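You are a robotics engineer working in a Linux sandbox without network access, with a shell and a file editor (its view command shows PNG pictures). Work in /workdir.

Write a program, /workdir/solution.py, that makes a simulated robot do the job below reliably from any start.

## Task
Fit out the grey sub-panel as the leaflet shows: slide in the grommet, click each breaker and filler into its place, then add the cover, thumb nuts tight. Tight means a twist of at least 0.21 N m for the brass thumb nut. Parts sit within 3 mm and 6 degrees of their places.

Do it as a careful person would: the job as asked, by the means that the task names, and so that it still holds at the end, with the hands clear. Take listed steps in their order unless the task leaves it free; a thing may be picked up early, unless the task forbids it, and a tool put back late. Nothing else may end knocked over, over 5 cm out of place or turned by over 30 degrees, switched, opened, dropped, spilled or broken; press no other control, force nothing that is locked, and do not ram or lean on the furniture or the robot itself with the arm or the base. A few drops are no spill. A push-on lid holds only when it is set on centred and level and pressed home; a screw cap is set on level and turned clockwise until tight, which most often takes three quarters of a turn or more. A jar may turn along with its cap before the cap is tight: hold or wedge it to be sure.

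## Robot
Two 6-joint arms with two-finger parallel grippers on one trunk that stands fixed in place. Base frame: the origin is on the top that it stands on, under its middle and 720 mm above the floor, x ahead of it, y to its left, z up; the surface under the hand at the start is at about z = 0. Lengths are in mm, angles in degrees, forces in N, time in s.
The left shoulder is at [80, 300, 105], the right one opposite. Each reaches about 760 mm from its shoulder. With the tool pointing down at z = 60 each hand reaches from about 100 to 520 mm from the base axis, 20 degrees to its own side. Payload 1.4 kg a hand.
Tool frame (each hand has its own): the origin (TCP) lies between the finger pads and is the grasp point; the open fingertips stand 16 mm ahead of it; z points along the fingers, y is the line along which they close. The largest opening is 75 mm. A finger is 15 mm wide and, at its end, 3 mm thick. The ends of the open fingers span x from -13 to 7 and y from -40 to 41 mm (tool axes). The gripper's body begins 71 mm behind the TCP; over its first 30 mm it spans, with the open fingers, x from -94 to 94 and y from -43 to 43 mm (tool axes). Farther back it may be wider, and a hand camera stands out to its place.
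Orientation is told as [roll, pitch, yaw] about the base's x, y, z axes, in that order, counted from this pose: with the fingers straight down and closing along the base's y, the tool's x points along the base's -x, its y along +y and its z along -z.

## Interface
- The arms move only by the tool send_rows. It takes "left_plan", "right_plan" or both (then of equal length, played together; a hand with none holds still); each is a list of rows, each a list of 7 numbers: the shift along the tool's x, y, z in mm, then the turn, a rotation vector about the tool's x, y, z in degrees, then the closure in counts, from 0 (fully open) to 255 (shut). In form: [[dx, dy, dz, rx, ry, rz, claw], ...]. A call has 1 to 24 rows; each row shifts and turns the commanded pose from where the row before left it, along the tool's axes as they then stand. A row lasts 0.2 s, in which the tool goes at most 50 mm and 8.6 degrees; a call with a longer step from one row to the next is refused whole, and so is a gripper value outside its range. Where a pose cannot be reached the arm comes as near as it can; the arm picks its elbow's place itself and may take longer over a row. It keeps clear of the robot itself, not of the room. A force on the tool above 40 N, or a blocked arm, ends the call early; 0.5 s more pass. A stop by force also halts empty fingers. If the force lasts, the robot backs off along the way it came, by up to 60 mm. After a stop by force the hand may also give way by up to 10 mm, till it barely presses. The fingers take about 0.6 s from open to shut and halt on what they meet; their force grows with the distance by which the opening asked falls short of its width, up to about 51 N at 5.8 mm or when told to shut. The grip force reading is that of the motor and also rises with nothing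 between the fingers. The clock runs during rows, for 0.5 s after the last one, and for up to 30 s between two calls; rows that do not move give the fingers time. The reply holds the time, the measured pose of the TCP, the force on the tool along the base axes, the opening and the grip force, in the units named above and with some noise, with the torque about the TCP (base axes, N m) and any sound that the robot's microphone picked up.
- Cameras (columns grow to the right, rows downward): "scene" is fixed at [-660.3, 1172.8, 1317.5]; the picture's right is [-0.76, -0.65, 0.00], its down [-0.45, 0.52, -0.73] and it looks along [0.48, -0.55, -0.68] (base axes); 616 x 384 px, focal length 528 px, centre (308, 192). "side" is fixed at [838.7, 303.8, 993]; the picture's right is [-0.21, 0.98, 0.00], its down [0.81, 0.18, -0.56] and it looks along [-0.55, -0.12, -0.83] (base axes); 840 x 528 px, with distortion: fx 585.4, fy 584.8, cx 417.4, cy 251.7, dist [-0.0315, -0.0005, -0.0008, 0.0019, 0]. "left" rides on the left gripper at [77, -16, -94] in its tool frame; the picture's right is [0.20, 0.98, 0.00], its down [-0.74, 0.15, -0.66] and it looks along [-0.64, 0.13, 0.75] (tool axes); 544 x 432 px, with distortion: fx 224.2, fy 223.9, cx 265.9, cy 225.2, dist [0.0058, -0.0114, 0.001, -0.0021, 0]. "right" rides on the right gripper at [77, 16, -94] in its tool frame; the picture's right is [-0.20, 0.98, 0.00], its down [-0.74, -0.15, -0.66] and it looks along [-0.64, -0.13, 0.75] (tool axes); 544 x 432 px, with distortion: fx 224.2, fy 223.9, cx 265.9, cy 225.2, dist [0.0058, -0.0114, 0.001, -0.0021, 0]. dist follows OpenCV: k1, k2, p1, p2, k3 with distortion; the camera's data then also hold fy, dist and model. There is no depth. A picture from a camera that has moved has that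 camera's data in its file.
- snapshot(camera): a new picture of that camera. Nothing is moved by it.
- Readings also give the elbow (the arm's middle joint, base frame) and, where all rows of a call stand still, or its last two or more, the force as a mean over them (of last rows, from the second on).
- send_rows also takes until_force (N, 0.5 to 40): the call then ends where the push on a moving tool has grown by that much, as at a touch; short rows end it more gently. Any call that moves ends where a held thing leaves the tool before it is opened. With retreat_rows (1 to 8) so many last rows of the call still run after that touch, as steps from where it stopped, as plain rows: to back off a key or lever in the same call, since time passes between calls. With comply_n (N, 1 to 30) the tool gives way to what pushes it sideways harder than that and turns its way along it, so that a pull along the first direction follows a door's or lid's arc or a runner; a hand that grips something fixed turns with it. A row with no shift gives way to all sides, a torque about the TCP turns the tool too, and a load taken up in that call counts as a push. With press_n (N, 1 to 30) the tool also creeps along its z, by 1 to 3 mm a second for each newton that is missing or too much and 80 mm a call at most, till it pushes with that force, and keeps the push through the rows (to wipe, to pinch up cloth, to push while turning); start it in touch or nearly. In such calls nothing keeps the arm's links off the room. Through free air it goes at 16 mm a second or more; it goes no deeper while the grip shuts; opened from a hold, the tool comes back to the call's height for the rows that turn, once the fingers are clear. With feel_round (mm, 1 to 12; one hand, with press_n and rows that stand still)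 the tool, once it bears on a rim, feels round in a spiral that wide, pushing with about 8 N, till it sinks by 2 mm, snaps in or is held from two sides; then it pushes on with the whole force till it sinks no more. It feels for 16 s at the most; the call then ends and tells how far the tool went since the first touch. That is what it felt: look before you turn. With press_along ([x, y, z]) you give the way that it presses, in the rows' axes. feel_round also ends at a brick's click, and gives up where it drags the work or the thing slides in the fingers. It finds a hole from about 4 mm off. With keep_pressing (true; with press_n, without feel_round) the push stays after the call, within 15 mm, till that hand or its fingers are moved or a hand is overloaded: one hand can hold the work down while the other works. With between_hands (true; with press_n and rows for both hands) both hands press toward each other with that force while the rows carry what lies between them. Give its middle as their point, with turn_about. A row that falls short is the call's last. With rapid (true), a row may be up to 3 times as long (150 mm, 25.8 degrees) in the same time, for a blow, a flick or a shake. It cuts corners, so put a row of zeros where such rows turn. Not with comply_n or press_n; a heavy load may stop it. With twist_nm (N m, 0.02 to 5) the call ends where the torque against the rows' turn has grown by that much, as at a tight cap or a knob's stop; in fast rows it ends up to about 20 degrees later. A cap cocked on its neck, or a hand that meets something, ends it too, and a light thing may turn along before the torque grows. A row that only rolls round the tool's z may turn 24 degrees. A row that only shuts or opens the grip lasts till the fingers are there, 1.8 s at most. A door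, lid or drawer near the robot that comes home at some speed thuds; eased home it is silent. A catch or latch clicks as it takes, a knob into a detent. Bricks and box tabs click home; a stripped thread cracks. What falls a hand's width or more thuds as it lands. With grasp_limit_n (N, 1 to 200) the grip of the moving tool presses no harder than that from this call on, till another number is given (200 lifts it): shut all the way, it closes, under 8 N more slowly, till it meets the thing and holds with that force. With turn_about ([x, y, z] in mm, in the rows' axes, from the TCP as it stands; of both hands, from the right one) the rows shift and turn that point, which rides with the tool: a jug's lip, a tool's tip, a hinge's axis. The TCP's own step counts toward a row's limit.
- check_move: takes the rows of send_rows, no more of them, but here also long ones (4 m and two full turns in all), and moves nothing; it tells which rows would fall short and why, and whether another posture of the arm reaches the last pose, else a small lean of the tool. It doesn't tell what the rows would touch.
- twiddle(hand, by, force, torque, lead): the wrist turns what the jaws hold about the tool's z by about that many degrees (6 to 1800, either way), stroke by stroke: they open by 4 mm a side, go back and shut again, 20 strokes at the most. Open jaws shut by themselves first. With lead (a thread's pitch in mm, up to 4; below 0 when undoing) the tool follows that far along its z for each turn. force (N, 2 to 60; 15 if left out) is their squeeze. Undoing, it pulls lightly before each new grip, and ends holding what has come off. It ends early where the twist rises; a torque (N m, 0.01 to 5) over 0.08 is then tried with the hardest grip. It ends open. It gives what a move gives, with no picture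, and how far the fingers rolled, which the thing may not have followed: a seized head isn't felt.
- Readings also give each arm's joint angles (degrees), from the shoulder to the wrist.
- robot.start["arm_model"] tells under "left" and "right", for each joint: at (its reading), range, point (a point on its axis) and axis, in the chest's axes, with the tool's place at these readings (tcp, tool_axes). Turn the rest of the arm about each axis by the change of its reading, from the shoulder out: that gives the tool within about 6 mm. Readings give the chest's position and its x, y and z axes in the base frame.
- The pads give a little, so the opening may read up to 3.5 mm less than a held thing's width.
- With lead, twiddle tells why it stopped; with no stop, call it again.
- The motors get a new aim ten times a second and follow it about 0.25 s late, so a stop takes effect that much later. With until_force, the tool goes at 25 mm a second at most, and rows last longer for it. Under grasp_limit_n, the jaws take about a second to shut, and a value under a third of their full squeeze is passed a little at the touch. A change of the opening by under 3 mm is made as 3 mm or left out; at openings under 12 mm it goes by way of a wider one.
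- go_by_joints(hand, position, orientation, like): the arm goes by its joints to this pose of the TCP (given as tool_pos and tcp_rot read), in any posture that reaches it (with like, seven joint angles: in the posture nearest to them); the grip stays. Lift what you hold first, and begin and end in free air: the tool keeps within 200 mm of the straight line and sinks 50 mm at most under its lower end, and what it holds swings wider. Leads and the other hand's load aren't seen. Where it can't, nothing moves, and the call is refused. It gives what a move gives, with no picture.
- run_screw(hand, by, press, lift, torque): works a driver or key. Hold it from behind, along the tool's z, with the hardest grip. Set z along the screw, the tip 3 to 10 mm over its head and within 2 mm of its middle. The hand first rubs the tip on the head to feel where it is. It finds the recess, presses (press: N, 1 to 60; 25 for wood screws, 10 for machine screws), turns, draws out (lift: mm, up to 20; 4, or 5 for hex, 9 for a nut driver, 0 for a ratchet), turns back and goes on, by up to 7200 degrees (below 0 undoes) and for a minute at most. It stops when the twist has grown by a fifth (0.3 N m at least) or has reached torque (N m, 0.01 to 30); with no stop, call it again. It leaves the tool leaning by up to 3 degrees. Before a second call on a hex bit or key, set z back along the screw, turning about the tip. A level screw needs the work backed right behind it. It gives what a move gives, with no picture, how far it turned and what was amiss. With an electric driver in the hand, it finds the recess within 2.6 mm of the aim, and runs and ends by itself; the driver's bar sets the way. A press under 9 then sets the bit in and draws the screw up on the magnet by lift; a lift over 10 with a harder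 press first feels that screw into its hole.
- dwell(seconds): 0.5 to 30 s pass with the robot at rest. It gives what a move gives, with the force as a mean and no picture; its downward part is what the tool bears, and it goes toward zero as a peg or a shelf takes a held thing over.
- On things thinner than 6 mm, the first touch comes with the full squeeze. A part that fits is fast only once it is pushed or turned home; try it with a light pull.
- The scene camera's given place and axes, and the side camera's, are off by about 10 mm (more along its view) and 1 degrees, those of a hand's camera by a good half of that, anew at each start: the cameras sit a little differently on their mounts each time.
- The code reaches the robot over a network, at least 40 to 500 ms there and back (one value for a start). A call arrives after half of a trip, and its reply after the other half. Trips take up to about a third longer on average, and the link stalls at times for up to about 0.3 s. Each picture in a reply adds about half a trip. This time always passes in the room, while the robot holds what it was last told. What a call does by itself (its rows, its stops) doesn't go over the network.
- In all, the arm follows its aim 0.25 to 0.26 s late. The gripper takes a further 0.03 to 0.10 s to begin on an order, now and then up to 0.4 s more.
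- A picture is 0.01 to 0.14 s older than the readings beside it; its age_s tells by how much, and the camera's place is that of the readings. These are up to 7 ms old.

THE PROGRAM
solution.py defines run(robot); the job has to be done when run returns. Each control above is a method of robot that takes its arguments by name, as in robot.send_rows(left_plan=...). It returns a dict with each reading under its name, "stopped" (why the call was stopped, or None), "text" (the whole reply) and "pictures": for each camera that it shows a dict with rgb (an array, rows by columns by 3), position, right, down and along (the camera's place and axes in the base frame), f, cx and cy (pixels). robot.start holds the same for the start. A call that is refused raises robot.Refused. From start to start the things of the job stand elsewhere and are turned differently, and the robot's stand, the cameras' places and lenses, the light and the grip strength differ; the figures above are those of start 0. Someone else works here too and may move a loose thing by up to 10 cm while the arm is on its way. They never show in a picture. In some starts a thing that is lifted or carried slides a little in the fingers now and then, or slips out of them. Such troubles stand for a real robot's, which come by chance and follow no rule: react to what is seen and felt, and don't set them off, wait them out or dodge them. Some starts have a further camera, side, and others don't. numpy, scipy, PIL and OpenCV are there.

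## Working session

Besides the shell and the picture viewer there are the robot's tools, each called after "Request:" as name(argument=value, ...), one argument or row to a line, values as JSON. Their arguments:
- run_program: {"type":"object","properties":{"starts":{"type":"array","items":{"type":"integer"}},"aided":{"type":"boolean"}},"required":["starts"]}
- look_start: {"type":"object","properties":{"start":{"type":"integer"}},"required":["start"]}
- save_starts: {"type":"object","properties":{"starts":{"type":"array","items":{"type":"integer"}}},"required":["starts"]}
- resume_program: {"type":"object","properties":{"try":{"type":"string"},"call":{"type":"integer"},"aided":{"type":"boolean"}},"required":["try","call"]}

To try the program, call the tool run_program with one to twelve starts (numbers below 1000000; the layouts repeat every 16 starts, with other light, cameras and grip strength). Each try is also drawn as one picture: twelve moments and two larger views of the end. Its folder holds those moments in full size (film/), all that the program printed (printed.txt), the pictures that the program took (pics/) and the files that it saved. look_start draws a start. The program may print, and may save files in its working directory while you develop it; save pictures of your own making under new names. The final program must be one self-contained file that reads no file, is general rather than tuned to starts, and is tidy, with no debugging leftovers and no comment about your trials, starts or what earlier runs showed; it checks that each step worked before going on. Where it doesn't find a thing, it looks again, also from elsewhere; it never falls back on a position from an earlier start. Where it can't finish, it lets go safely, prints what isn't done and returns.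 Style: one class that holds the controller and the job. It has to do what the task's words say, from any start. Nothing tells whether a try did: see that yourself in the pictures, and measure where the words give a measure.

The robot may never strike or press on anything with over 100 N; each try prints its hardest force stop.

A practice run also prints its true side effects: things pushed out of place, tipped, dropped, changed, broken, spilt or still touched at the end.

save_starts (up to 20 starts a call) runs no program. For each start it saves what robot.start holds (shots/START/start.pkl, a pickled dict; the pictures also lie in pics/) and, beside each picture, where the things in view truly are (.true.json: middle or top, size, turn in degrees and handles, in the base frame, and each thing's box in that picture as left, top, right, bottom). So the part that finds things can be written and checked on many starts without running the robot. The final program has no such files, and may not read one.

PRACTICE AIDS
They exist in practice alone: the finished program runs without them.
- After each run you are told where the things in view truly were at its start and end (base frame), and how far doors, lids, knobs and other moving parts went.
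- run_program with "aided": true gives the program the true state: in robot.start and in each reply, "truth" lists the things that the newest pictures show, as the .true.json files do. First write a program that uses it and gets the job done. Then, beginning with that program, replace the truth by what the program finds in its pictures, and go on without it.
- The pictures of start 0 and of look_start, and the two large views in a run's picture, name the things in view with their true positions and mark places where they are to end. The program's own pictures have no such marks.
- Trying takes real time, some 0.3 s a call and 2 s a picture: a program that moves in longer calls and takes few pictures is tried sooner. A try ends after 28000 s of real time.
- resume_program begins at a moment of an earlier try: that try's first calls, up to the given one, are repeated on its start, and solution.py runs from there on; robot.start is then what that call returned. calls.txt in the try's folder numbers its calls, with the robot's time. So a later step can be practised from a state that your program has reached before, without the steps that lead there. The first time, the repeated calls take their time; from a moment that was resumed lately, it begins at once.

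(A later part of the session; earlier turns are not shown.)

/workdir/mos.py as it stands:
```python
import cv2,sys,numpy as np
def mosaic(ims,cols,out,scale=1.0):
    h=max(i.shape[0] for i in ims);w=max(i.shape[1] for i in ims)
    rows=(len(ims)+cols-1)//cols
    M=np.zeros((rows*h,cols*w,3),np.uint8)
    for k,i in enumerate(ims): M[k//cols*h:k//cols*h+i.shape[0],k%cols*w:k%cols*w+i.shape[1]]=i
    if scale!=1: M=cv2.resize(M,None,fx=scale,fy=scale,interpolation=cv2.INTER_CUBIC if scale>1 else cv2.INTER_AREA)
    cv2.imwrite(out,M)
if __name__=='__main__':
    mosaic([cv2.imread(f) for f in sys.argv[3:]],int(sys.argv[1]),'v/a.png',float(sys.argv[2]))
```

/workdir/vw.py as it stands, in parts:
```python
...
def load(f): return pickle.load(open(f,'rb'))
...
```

Request:
run_program(
  starts=[0,1,2,6,9,11,12,15],
  aided=true,
)

```text
start 0: the program ran to its end; ended at 77 s after 58 calls; force stops 0; side effects: none; picture: runs/006_start0/film.png
truly, at the start (base frame, mm): black cable grommet middle [161.0, 609.0, 17.0], turned 90.0 degrees; grey panel cover middle [289.0, 421.0, 13.0], turned 7.0 degrees; green double breaker middle [449.0, 169.0, 25.0], turned -121.0 degrees; yellow single breaker middle [396.0, -35.0, 12.0], turned 110.0 degrees; blue single breaker middle [514.0, -158.0, 12.0], turned 167.0 degrees; yellow single breaker middle [127.0, -11.0, 12.0], turned 150.0 degrees; white blank filler middle [133.0, -126.0, 12.0], turned 40.0 degrees; blue single breaker middle [400.0, -186.0, 12.0], turned 41.0 degrees; white blank filler middle [286.0, -271.0, 12.0], turned -174.0 degrees; yellow single breaker middle [276.0, -114.0, 12.0], turned 156.0 degrees; blue single breaker middle [115.0, 126.0, 12.0], turned 104.0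 degrees; red double breaker middle [234.0, -368.0, 25.0], turned 114.0 degrees; brass thumb nut middle [536.0, 489.0, 9.0], turned -58.0 degrees; brass thumb nut middle [509.0, 405.0, 9.0], turned -110.0 degrees; leaflet middle [609.0, 141.0, 133.0], turned -91.0 degrees
truly, at the end (base frame, mm): black cable grommet middle [161.0, 609.0, 17.0], turned 90.0 degrees; grey panel cover middle [289.0, 421.0, 13.0], turned 7.0 degrees; green double breaker middle [449.0, 169.0, 25.0], turned -121.0 degrees; yellow single breaker middle [396.0, -35.0, 12.0], turned 110.0 degrees; blue single breaker middle [514.0, -158.0, 12.0], turned 167.0 degrees; yellow single breaker middle [127.0, -11.0, 12.0], turned 150.0 degrees; white blank filler middle [133.0, -126.0, 12.0], turned 40.0 degrees; blue single breaker middle [400.0, -186.0, 12.0], turned 41.0 degrees; white blank filler middle [286.0, -271.0, 12.0], turned -174.0 degrees; yellow single breaker middle [276.0, -114.0, 12.0], turned 156.0 degrees; blue single breaker middle [115.0, 126.0, 12.0], turned 104.0 degrees; red double breaker middle [234.0, -368.0, 25.0], turned 114.0 degrees; brass thumb nut middle [536.0, 489.0, 9.0], turned -58.0 degrees; brass thumb nut middle [509.0, 405.0, 9.0], turned -110.0 degrees; handle dome middle [245.0, -805.0, 16.0], turned -90.0 degrees
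26 pictures 77.4 73.26159048080444

start 1: the program ran to its end; ended at 74 s after 60 calls; force stops 0; side effects: none; picture: runs/006_start1/film.png
truly, at the start (base frame, mm): black cable grommet middle [187.0, -5.0, 17.0], turned 16.0 degrees; grey panel cover middle [364.0, 133.0, 13.0], turned 0.0 degrees; green double breaker middle [109.0, -474.0, 25.0], turned -87.0 degrees; yellow single breaker middle [180.0, -615.0, 12.0], turned -44.0 degrees; blue single breaker middle [530.0, -519.0, 12.0], turned -75.0 degrees; yellow single breaker middle [463.0, -88.0, 12.0], turned -42.0 degrees; white blank filler middle [389.0, -442.0, 12.0], turned 29.0 degrees; blue single breaker middle [288.0, -458.0, 12.0], turned 59.0 degrees; white blank filler middle [457.0, -632.0, 12.0], turned -178.0 degrees; yellow single breaker middle [186.0, -356.0, 12.0], turned 137.0 degrees; blue single breaker middle [386.0, -352.0, 12.0], turned -81.0 degrees; red double breaker middle [480.0, -357.0, 25.0], turned 85.0 degrees; brass thumb nut middle [369.0, -17.0, 9.0], turned 24.0 degrees; brass thumb nut middle [189.0, 302.0, 9.0], turned -76.0 degrees
truly, at the end (base frame, mm): black cable grommet middle [187.0, -5.0, 17.0], turned 16.0 degrees; grey panel cover middle [364.0, 133.0, 13.0], turned 0.0 degrees; green double breaker middle [109.0, -474.0, 25.0], turned -87.0 degrees; yellow single breaker middle [180.0, -615.0, 12.0], turned -44.0 degrees; blue single breaker middle [530.0, -519.0, 12.0], turned -75.0 degrees; yellow single breaker middle [463.0, -88.0, 12.0], turned -42.0 degrees; white blank filler middle [389.0, -442.0, 12.0], turned 29.0 degrees; blue single breaker middle [288.0, -458.0, 12.0], turned 59.0 degrees; white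 blank filler middle [457.0, -632.0, 12.0], turned -178.0 degrees; yellow single breaker middle [186.0, -356.0, 12.0], turned 137.0 degrees; blue single breaker middle [386.0, -352.0, 12.0], turned -81.0 degrees; red double breaker middle [480.0, -357.0, 25.0], turned 85.0 degrees; brass thumb nut middle [369.0, -17.0, 9.0], turned 24.0 degrees; brass thumb nut middle [189.0, 302.0, 9.0], turned -76.0 degrees
27 pictures 74.3 62.30582666397095

start 2: the program ran to its end; ended at 92 s after 65 calls; force stops 0; side effects: none; picture: runs/006_start2/film.png
truly, at the start (base frame, mm): black cable grommet middle [421.0, 754.0, 17.0], turned -121.0 degrees; grey panel cover middle [134.0, 620.0, 13.0], turned 146.0 degrees; green double breaker middle [229.0, 152.0, 25.0], turned 119.0 degrees; yellow single breaker middle [431.0, 102.0, 12.0], turned -65.0 degrees; blue single breaker middle [374.0, 201.0, 31.0], turned 91.0 degrees; yellow single breaker middle [76.0, -84.0, 12.0], turned -23.0 degrees; white blank filler middle [216.0, 56.0, 12.0], turned -43.0 degrees; blue single breaker middle [341.0, 83.0, 12.0], turned 80.0 degrees; white blank filler middle [212.0, -45.0, 12.0], turned -93.0 degrees; yellow single breaker middle [297.0, -57.0, 12.0], turned -154.0 degrees; blue single breaker middle [419.0, -21.0, 12.0], turned 111.0 degrees; red double breaker middle [-3.0, 150.0, 25.0], turned 131.0 degrees; brass thumb nut middle [333.0, 799.0, 9.0], turned -54.0 degrees; brass thumb nut middle [259.0, 855.0, 9.0], turned 177.0 degrees; leaflet middle [604.0, 241.0, 133.0], turned -89.0 degrees; handle dome middle [330.0, -605.0, 16.0], turned -90.0 degrees
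truly, at the end (base frame, mm): black cable grommet middle [421.0, 754.0, 17.0], turned -121.0 degrees; grey panel cover middle [134.0, 620.0, 13.0], turned 146.0 degrees; green double breaker middle [229.0, 152.0, 25.0], turned 119.0 degrees; yellow single breaker middle [431.0, 102.0, 12.0], turned -65.0 degrees; blue single breaker middle [374.0, 201.0, 31.0], turned 91.0 degrees; yellow single breaker middle [76.0, -84.0, 12.0], turned -23.0 degrees; white blank filler middle [216.0, 56.0, 12.0], turned -43.0 degrees; blue single breaker middle [341.0, 83.0, 12.0], turned 80.0 degrees; white blank filler middle [212.0, -45.0, 12.0], turned -93.0 degrees; yellow single breaker middle [297.0, -57.0, 12.0], turned -154.0 degrees; blue single breaker middle [419.0, -21.0, 12.0], turned 111.0 degrees; red double breaker middle [-3.0, 150.0, 25.0], turned 131.0 degrees; brass thumb nut middle [333.0, 799.0, 9.0], turned -54.0 degrees; brass thumb nut middle [259.0, 855.0, 9.0], turned 177.0 degrees; handle dome middle [245.0, -605.0, 16.0], turned -90.0 degrees; handle dome middle [330.0, -605.0, 16.0], turned -90.0 degrees
29 pictures 91.4 96.39003825187683

start 6: the program ran to its end; ended at 94 s after 58 calls; force stops 0; side effects: none; picture: runs/006_start6/film.png
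truly, at the start (base frame, mm): black cable grommet middle [246.0, 546.0, 17.0], turned -123.0 degrees; grey panel cover middle [394.0, 383.0, 13.0], turned 4.0 degrees; green double breaker middle [436.0, -53.0, 25.0], turned 104.0 degrees; yellow single breaker middle [346.0, -282.0, 12.0], turned 11.0 degrees; blue single breaker middle [81.0, -152.0, 12.0], turned 2.0 degrees; yellow single breaker middle [372.0, -172.0, 12.0], turned 56.0 degrees; white blank filler middle [244.0, -212.0, 12.0], turned -126.0 degrees; blue single breaker middle [430.0, -388.0, 12.0], turned 167.0 degrees; white blank filler middle [230.0, -406.0, 12.0], turned -79.0 degrees; yellow single breaker middle [460.0, 42.0, 12.0], turned -173.0 degrees; blue single breaker middle [110.0, -8.0, 12.0], turned 47.0 degrees; red double breaker middle [496.0, -227.0, 25.0], turned -50.0 degrees; brass thumb nut middle [440.0, 548.0, 9.0], turned 73.0 degrees; brass thumb nut middle [456.0, 201.0, 9.0], turned -32.0 degrees; leaflet middle [619.0, 40.0, 133.0], turned -90.0 degrees
truly, at the end (base frame, mm): black cable grommet middle [246.0, 546.0, 17.0], turned -123.0 degrees; grey panel cover middle [394.0, 383.0, 13.0], turned 4.0 degrees; green double breaker middle [436.0, -53.0, 25.0], turned 104.0 degrees; yellow single breaker middle [346.0, -282.0, 12.0], turned 11.0 degrees; blue single breaker middle [81.0, -152.0, 12.0], turned 2.0 degrees; yellow single breaker middle [372.0, -172.0, 12.0], turned 56.0 degrees; white blank filler middle [244.0, -212.0, 12.0], turned -126.0 degrees; blue single breaker middle [430.0, -388.0, 12.0], turned 167.0 degrees; white blank filler middle [230.0, -406.0, 12.0], turned -79.0 degrees; yellow single breaker middle [460.0, 42.0, 12.0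], turned -173.0 degrees; blue single breaker middle [110.0, -8.0, 12.0], turned 47.0 degrees; red double breaker middle [496.0, -227.0, 25.0], turned -50.0 degrees; brass thumb nut middle [440.0, 548.0, 9.0], turned 73.0 degrees; brass thumb nut middle [456.0, 201.0, 9.0], turned -32.0 degrees
26 pictures 94.1 92.95796275138855

start 9: the program ran to its end; ended at 80 s after 64 calls; force stops 0; side effects: none; picture: runs/006_start9/film.png
truly, at the start (base frame, mm): black cable grommet middle [62.0, 67.0, 17.0], turned 104.0 degrees; grey panel cover middle [293.0, 64.0, 13.0], turned -12.0 degrees; green double breaker middle [434.0, -438.0, 25.0], turned 66.0 degrees; yellow single breaker middle [388.0, -634.0, 12.0], turned -16.0 degrees; blue single breaker middle [365.0, -545.0, 12.0], turned 88.0 degrees; yellow single breaker middle [143.0, -279.0, 31.0], turned -175.0 degrees; white blank filler middle [535.0, -615.0, 12.0], turned -115.0 degrees; blue single breaker middle [100.0, -497.0, 12.0], turned -113.0 degrees; white blank filler middle [228.0, -558.0, 12.0], turned -101.0 degrees; yellow single breaker middle [67.0, -640.0, 12.0], turned -81.0 degrees; blue single breaker middle [341.0, -435.0, 12.0], turned -13.0 degrees; red double breaker middle [298.0, -652.0, 25.0], turned 62.0 degrees; brass thumb nut middle [239.0, 288.0, 9.0], turned 55.0 degrees; brass thumb nut middle [507.0, 9.0, 9.0], turned -165.0 degrees
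truly, at the end (base frame, mm): black cable grommet middle [62.0, 67.0, 17.0], turned 104.0 degrees; grey panel cover middle [293.0, 64.0, 13.0], turned -12.0 degrees; green double breaker middle [434.0, -438.0, 25.0], turned 66.0 degrees; yellow single breaker middle [388.0, -634.0, 12.0], turned -16.0 degrees; blue single breaker middle [365.0, -545.0, 12.0], turned 88.0 degrees; yellow single breaker middle [143.0, -279.0, 31.0], turned -175.0 degrees; white blank filler middle [535.0, -615.0, 12.0], turned -115.0 degrees; blue single breaker middle [100.0, -497.0, 12.0], turned -113.0 degrees; white blank filler middle [228.0, -558.0, 12.0], turned -101.0 degrees; yellow single breaker middle [67.0, -640.0, 12.0], turned -81.0 degrees; blue single breaker middle [341.0, -435.0, 12.0], turned -13.0 degrees; red double breaker middle [298.0, -652.0, 25.0], turned 62.0 degrees; brass thumb nut middle [239.0, 288.0, 9.0], turned 55.0 degrees; brass thumb nut middle [507.0, 9.0, 9.0], turned -165.0 degrees
28 pictures 79.6 65.24372172355652

start 11: the program ran to its end; ended at 82 s after 62 calls; force stops 0; side effects: none; picture: runs/006_start11/film.png
truly, at the start (base frame, mm): black cable grommet middle [420.0, 264.0, 17.0], turned 162.0 degrees; grey panel cover middle [285.0, 58.0, 13.0], turned -157.0 degrees; green double breaker middle [473.0, -394.0, 25.0], turned -52.0 degrees; yellow single breaker middle [323.0, -769.0, 12.0], turned -14.0 degrees; blue single breaker middle [528.0, -559.0, 12.0], turned -4.0 degrees; yellow single breaker middle [446.0, -494.0, 12.0], turned 177.0 degrees; white blank filler middle [358.0, -671.0, 12.0], turned -141.0 degrees; blue single breaker middle [153.0, -460.0, 12.0], turned -152.0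 degrees; white blank filler middle [303.0, -546.0, 12.0], turned -126.0 degrees; yellow single breaker middle [94.0, -589.0, 12.0], turned -154.0 degrees; blue single breaker middle [264.0, -681.0, 12.0], turned 93.0 degrees; red double breaker middle [392.0, -588.0, 31.0], turned -88.0 degrees; brass thumb nut middle [294.0, 277.0, 9.0], turned 64.0 degrees; brass thumb nut middle [147.0, 299.0, 9.0], turned -153.0 degrees
truly, at the end (base frame, mm): black cable grommet middle [420.0, 264.0, 17.0], turned 162.0 degrees; grey panel cover middle [285.0, 58.0, 13.0], turned -157.0 degrees; green double breaker middle [473.0, -394.0, 25.0], turned -52.0 degrees; yellow single breaker middle [323.0, -769.0, 12.0], turned -14.0 degrees; blue single breaker middle [528.0, -559.0, 12.0], turned -4.0 degrees; yellow single breaker middle [446.0, -494.0, 12.0], turned 177.0 degrees; white blank filler middle [358.0, -671.0, 12.0], turned -141.0 degrees; blue single breaker middle [153.0, -460.0, 12.0], turned -152.0 degrees; white blank filler middle [303.0, -546.0, 12.0], turned -126.0 degrees; yellow single breaker middle [94.0, -589.0, 12.0], turned -154.0 degrees; blue single breaker middle [264.0, -681.0, 12.0], turned 93.0 degrees; red double breaker middle [392.0, -588.0, 31.0], turned -88.0 degrees; brass thumb nut middle [294.0, 277.0, 9.0], turned 64.0 degrees; brass thumb nut middle [147.0, 299.0, 9.0], turned -153.0 degrees
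28 pictures 82.0 90.53394651412964

start 12: the program ran to its end; ended at 102 s after 65 calls; force stops 0; side effects: none; picture: runs/006_start12/film.png
truly, at the start (base frame, mm): black cable grommet middle [305.0, 291.0, 17.0], turned -27.0 degrees; grey panel cover middle [314.0, 120.0, 13.0], turned 6.0 degrees; green double breaker middle [508.0, -537.0, 25.0], turned -59.0 degrees; yellow single breaker middle [171.0, -493.0, 12.0], turned -23.0 degrees; blue single breaker middle [298.0, -481.0, 12.0], turned 175.0 degrees; yellow single breaker middle [128.0, -117.0, 12.0], turned 128.0 degrees; white blank filler middle [254.0, -376.0, 12.0], turned -81.0 degrees; blue single breaker middle [139.0, -623.0, 12.0], turned -24.0 degrees; white blank filler middle [296.0, -569.0, 12.0], turned -178.0 degrees; yellow single breaker middle [149.0, -210.0, 12.0], turned 81.0 degrees; blue single breaker middle [461.0, -303.0, 12.0], turned 20.0 degrees; red double breaker middle [421.0, -437.0, 25.0], turned -144.0 degrees; brass thumb nut middle [294.0, 376.0, 9.0], turned -40.0 degrees; brass thumb nut middle [487.0, 341.0, 9.0], turned -35.0 degrees; leaflet middle [619.0, -160.0, 133.0], turned -90.0 degrees
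truly, at the end (base frame, mm): black cable grommet middle [305.0, 291.0, 17.0], turned -27.0 degrees; grey panel cover middle [314.0, 120.0, 13.0], turned 6.0 degrees; green double breaker middle [508.0, -537.0, 25.0], turned -59.0 degrees; yellow single breaker middle [171.0, -493.0, 12.0], turned -23.0 degrees; blue single breaker middle [298.0, -481.0, 12.0], turned 175.0 degrees; yellow single breaker middle [128.0, -117.0, 12.0], turned 128.0 degrees; white blank filler middle [254.0, -376.0, 12.0], turned -81.0 degrees; blue single breaker middle [139.0, -623.0, 12.0], turned -24.0 degrees; white blank filler middle [296.0, -569.0, 12.0], turned -178.0 degrees; yellow single breaker middle [149.0, -210.0, 12.0], turned 81.0 degrees; blue single breaker middle [461.0, -303.0, 12.0], turned 20.0 degrees; red double breaker middle [421.0, -437.0, 25.0], turned -144.0 degrees; brass thumb nut middle [294.0, 376.0, 9.0], turned -40.0 degrees; brass thumb nut middle [487.0, 341.0, 9.0], turned -35.0 degrees
29 pictures 101.6 77.82764410972595

start 15: the program ran to its end; ended at 6 s after 3 calls; force stops 0; side effects: none; picture: runs/006_start15/film.png
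truly, at the start (base frame, mm): black cable grommet middle [110.0, 515.0, 17.0], turned 114.0 degrees; grey panel cover middle [457.0, 546.0, 13.0], turned -1.0 degrees; green double breaker middle [307.0, -175.0, 25.0], turned -179.0 degrees; yellow single breaker middle [409.0, -108.0, 12.0], turned 18.0 degrees; blue single breaker middle [189.0, -374.0, 12.0], turned -177.0 degrees; yellow single breaker middle [227.0, -278.0, 12.0], turned 33.0 degrees; white blank filler middle [46.0, -112.0, 12.0], turned 148.0 degrees; blue single breaker middle [334.0, -282.0, 12.0], turned -147.0 degrees; white blank filler middle [75.0, 103.0, 12.0], turned -130.0 degrees; yellow single breaker middle [450.0, 25.0, 12.0], turned -111.0 degrees; blue single breaker middle [506.0, -141.0, 12.0], turned 139.0 degrees; red double breaker middle [303.0, -74.0, 25.0], turned -143.0 degrees; brass thumb nut middle [53.0, 508.0, 9.0], turned -83.0 degrees; brass thumb nut middle [267.0, 667.0, 9.0], turned -94.0 degrees; leaflet middle [622.0, 150.0, 133.0], turned -90.0 degrees
truly, at the end (base frame, mm): black cable grommet middle [110.0, 515.0, 17.0], turned 114.0 degrees; grey panel cover middle [457.0, 546.0, 13.0], turned -1.0 degrees; green double breaker middle [307.0, -175.0, 25.0], turned -179.0 degrees; yellow single breaker middle [409.0, -108.0, 12.0], turned 18.0 degrees; blue single breaker middle [189.0, -374.0, 12.0], turned -177.0 degrees; yellow single breaker middle [227.0, -278.0, 12.0], turned 33.0 degrees; white blank filler middle [46.0, -112.0, 12.0], turned 148.0 degrees; blue single breaker middle [334.0, -282.0, 12.0], turned -147.0 degrees; white blank filler middle [75.0, 103.0, 12.0], turned -130.0 degrees; yellow single breaker middle [450.0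, 25.0, 12.0], turned -111.0 degrees; blue single breaker middle [506.0, -141.0, 12.0], turned 139.0 degrees; red double breaker middle [303.0, -74.0, 25.0], turned -143.0 degrees; brass thumb nut middle [53.0, 508.0, 9.0], turned -83.0 degrees; brass thumb nut middle [267.0, 667.0, 9.0], turned -94.0 degrees
stopped in row 14 (left hand): the arm was blocked; the commanded pose is now the measured one
2 pictures 5.5 6.741366624832153
```

```bash
cd /workdir; cat > dat.py <<'EOF'
import pickle,glob,cv2,numpy as np
from mos import mosaic
def data(s): return pickle.load(open(sorted(glob.glob(f'runs/00[56]_start{s}/data.pkl'))[-1],'rb'))
S=[0,1,2,5,6,9,10,11,12,15]
if __name__=='__main__':
    ims=[]
    for s in S:
        D=data(s)[0]
        for i in (4,11): 
            im=D[i]['rgb'][:340,:,::-1].copy();cv2.putText(im,f'{s}:{i}',(2,330),0,.8,(0,255,255),2);ims.append(im)
    mosaic(ims,4,'v/a.png',.8)
EOF
python3 dat.py
```

```text
Traceback (most recent call last):
  File "/workdir/dat.py", line 10, in <module>
    im=D[i]['rgb'][:340,:,::-1].copy();cv2.putText(im,f'{s}:{i}',(2,330),0,.8,(0,255,255),2);ims.append(im)
       ~^^^
IndexError: list index out of range
```

View /workdir/v/a.png

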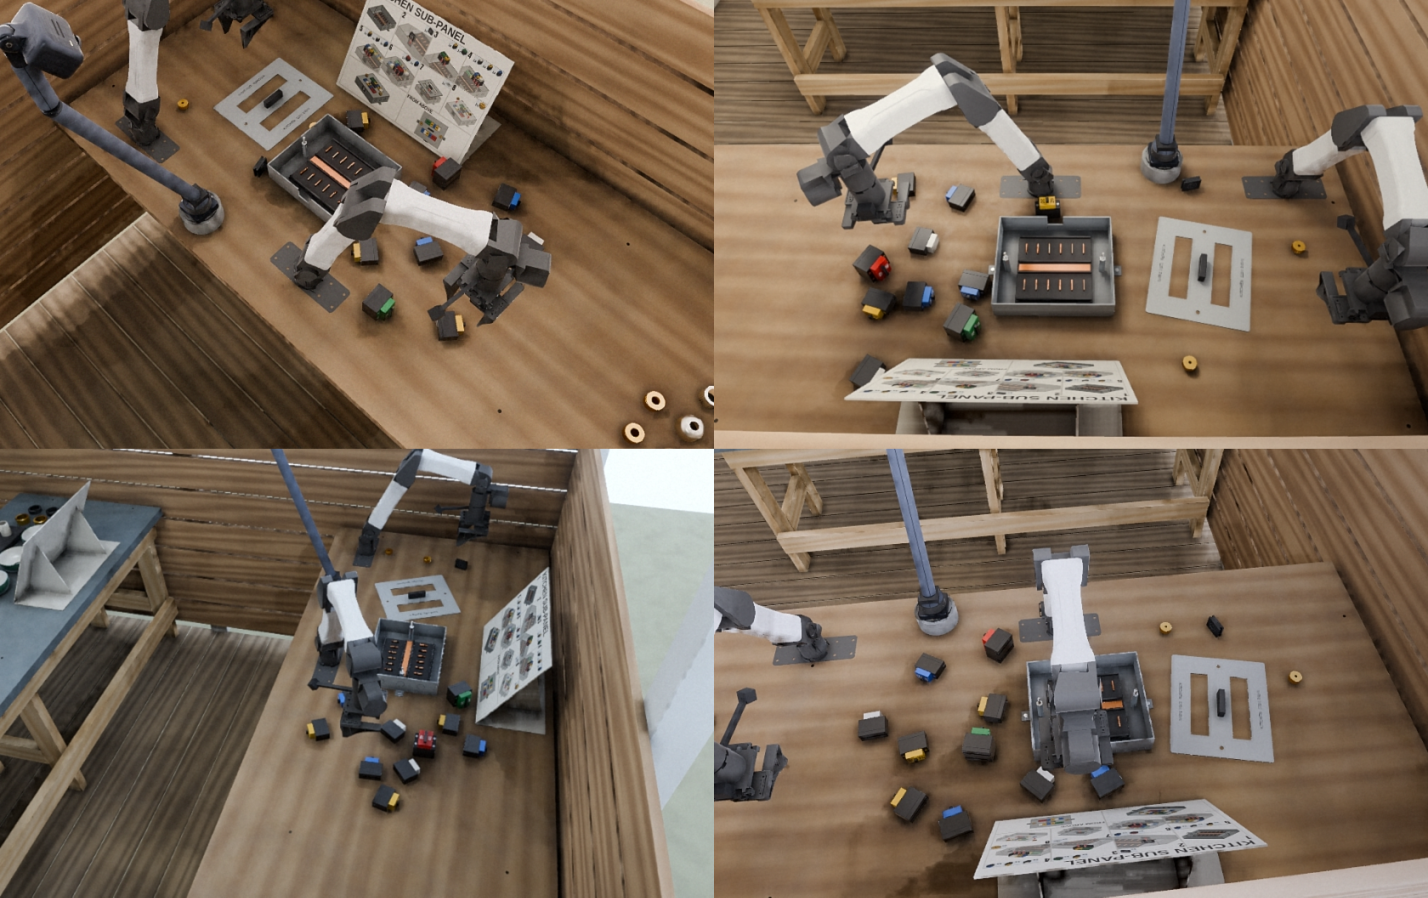

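```bash
cd /workdir; cat runs/006_start15/calls.txt | cut -c1-300; ls runs/006_start15/film; python3 mos.py 3 0.7 runs/006_start15/film/*0[5-9]*.* runs/006_start15/film/*1[01]*.* ; cp v/a.png v/b.png; sed -i 's/,12,15\]/,12]/' dat.py; python3 dat.py; python3 - <<'EOF'
from dat import *
np.set_printoptions(precision=2,suppress=True,linewidth=200)
for s in (0,5,6):
  for h,way,q in data(s)[1][:11]: print(s,h[0],len(way),way[-1].round(0),np.sign(way[-1]-way[-2]).astype(int),q-way[-1])
for s in S[:3]:
  for d in data(s)[0]:
    if 'later' in d: h=d['hand'];print(np.array(d['later'][h+'_tool_pos'])-d['read'][h+'_tool_pos'],np.array(d['later'][h+'_tcp_rot'])-d['read'][h+'_tcp_rot'])
EOF
```

```text
1 0.3 s snapshot
2 0.9 s snapshot
3 5.5 s send_rows
00_0s.png
01_0s.png
02_0s.png
03_5s.png
04_5s.png
05_5s.png
06_5s.png
07_5s.png
08_5s.png
09_6s.png
10_6s.png
11_6s.png
0 l 2 [100. -20.  22.  -6.   0.   0.] [ 1 -1  1  1  1 -1] [-0.32  0.19 -0.47  0.08  0.14  0.51]
0 r 2 [-100.  -20.   22.   -6.    0.    0.] [-1 -1  1  1 -1  1] [ 0.11  0.03 -0.28  0.15  0.01  0.09]
0 r 2 [ 38.  19. -16. -20.  28.  40.] [ 1  1 -1 -1  1  1] [ 0.03 -0.47  0.37  0.04 -0.11 -0.36]
0 r 2 [ 66.  34. -39. -12.   9.  51.] [ 1  1 -1  1 -1  1] [-0.09 -0.1  -0.01 -0.04  0.2  -0.13]
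0 r 2 [ 66.  34. -39. -12.   9.  51.] [ 1  1 -1  1 -1 -1] [ 0.04 -0.13 -0.06 -0.02  0.27 -0.18]
0 r 2 [ 64.   9. -14. -14.  24.  22.] [-1 -1  1 -1  1 -1] [-0.07  0.24 -0.08  0.04 -0.16  0.32]
0 r 2 [ 57.   6.  -3. -13.  -1.  36.] [-1 -1  1  1 -1  1] [ 0.13  0.18 -0.51  0.45 -0.09 -0.3 ]
0 r 2 [ 72.  21. -16. -14.  -5.  -4.] [ 1  1 -1 -1 -1 -1] [ 0.34 -0.19 -0.37  0.62  0.27 -0.22]
0 r 2 [ -7.  -0.   5.  -9.   1. -28.] [-1 -1  1  1  1 -1] [-0.16  0.24 -0.05 -0.26  0.06  0.36]
0 r 2 [ -2.  21. -11.  -9.  27. -11.] [ 1  1 -1  1  1  1] [-0.19 -0.44  0.49 -0.1  -0.19 -0.04]
0 r 2 [ -4.  16. -15. -16.  29. -19.] [-1 -1 -1 -1  1 -1] [ 0.29  0.18 -0.26  0.67 -0.36  0.07]
5 l 2 [  0. -20.  22.  -6.   0.   0.] [ 1 -1  1  1  1 -1] [ 0.22 -0.11  0.16 -0.06  0.08 -0.22]
5 r 2 [-100.  -20.   22.   -6.    0.    0.] [-1 -1  1  1 -1  1] [ 0.22  0.44 -0.35 -0.09 -0.2  -0.02]
5 r 2 [-34.  -9.   8.  -7.  30. -35.] [ 1  1 -1 -1  1 -1] [-0.09 -0.11  0.3   0.09 -0.12  0.08]
5 r 2 [  3. -11.  14. -20.  20. -77.] [ 1 -1  1 -1 -1 -1] [-0.29  0.48 -0.6   0.42  0.35  0.59]
5 r 2 [-10.  16.  -9. -14.  13. -67.] [-1  1 -1  1 -1  1] [-0.15 -0.03 -0.26  0.23  0.26  0.26]
5 r 2 [-17.  -4.   1. -14.   5. -89.] [-1 -1  1  1 -1 -1] [ 0.13  0.24 -0.22  0.08  0.04  0.27]
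5 r 2 [-27. -15.  13. -16.   8. -92.] [-1 -1  1 -1  1 -1] [-0.01  0.47 -0.53  0.35 -0.15  0.31]
5 r 2 [  -2.    8.    6.  -13.   15. -109.] [ 1  1 -1  1  1 -1] [-0.3   0.1  -0.38  0.38 -0.11  0.25]
5 r 2 [-63.  -1.   2. -12.  -5. -50.] [-1 -1 -1  1 -1  1] [ 0.16  0.39  0.36 -0.33  0.26 -0.25]
5 r 2 [-81.  25. -27. -14.  -3. -41.] [-1  1 -1 -1  1  1] [ 0.06  0.29 -0.64  0.58 -0.12 -0.3 ]
5 r 2 [  5. -15.  30.  -8.  30. -71.] [ 1 -1  1  1  1 -1] [-0.16  0.07 -0.27  0.11 -0.23  0.21]
6 l 2 [100. -20.  22.  -6.   0.   0.] [ 1 -1  1  1  1 -1] [ 0.28  0.2  -0.3  -0.    0.07 -0.38]
6 r 2 [-100.  -20.   22.   -6.    0.    0.] [-1 -1  1  1 -1  1] [ 0.91  0.28 -0.05 -0.13 -0.25 -0.81]
6 r 2 [ 30.   7.  -8. -22.  34.  10.] [ 1  1 -1 -1  1  1] [ 0.1  -0.4   0.54 -0.11 -0.25 -0.24]
6 r 2 [ 41.  20. -24. -14.  28. -21.] [ 1  1 -1  1 -1 -1] [ 0.1  -0.49  0.68 -0.32 -0.14 -0.16]
6 r 2 [ 30.   7.  -8. -22.  34.  10.] [-1 -1  1 -1  1  1] [ 0.39  0.13  0.05 -0.24 -0.38 -0.56]
6 r 2 [ 62.  25. -24.  -9. -30.  16.] [ 1  1 -1  1 -1  1] [-0.11 -0.1  -0.03 -0.22  0.26  0.15]
6 r 2 [ 22.  -9.  26.  -9.  31. -41.] [-1 -1  1  1  1 -1] [ 0.    0.28 -0.31  0.19 -0.35  0.33]
6 r 2 [ 20.  -9.  31. -17.  32. -75.] [-1  1  1 -1  1 -1] [ 0.26  0.05 -0.36 -0.02 -0.21  0.11]
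6 r 2 [-23.   7.   4. -10.   7. -52.] [-1  1 -1  1 -1  1] [ 0.27 -0.24  0.21 -0.14  0.14 -0.23]
6 r 2 [ -2. -18.  12. -18. -13. -20.] [ 1 -1  1 -1 -1  1] [ 0.03  0.1  -0.03 -0.03  0.25 -0.21]
6 r 2 [-12.   9.  -9. -17.  23.   2.] [-1  1 -1  1  1  1] [ 0.13 -0.76  1.16 -0.34 -0.33 -0.29]
[0. 0. 0.] [-0.2  0.   0.2]
[-0.3  0.1 -0.5] [0.1 0.1 0. ]
[-0.1  0.   0. ] [ 0.  -0.1  0. ]
[-0.4 -0.4  0. ] [ 0.1  0.  -0.1]
[-0.2 -0.1  0. ] [ 0.   0.  -0.1]
[-0.1  0.   0.1] [0.1 0.1 0. ]
[ 0.4  1.1 -0.6] [0.1 0.1 0.1]
[-0.1 -0.1  0. ] [0. 0. 0.]
[0.2 0.3 0.4] [0.  0.  0.1]
[0. 0. 0.] [0. 0. 0.]
[0.  0.2 0. ] [0.  0.1 0. ]
[-0.1  0.1  0. ] [-0.1  0.   0. ]
```

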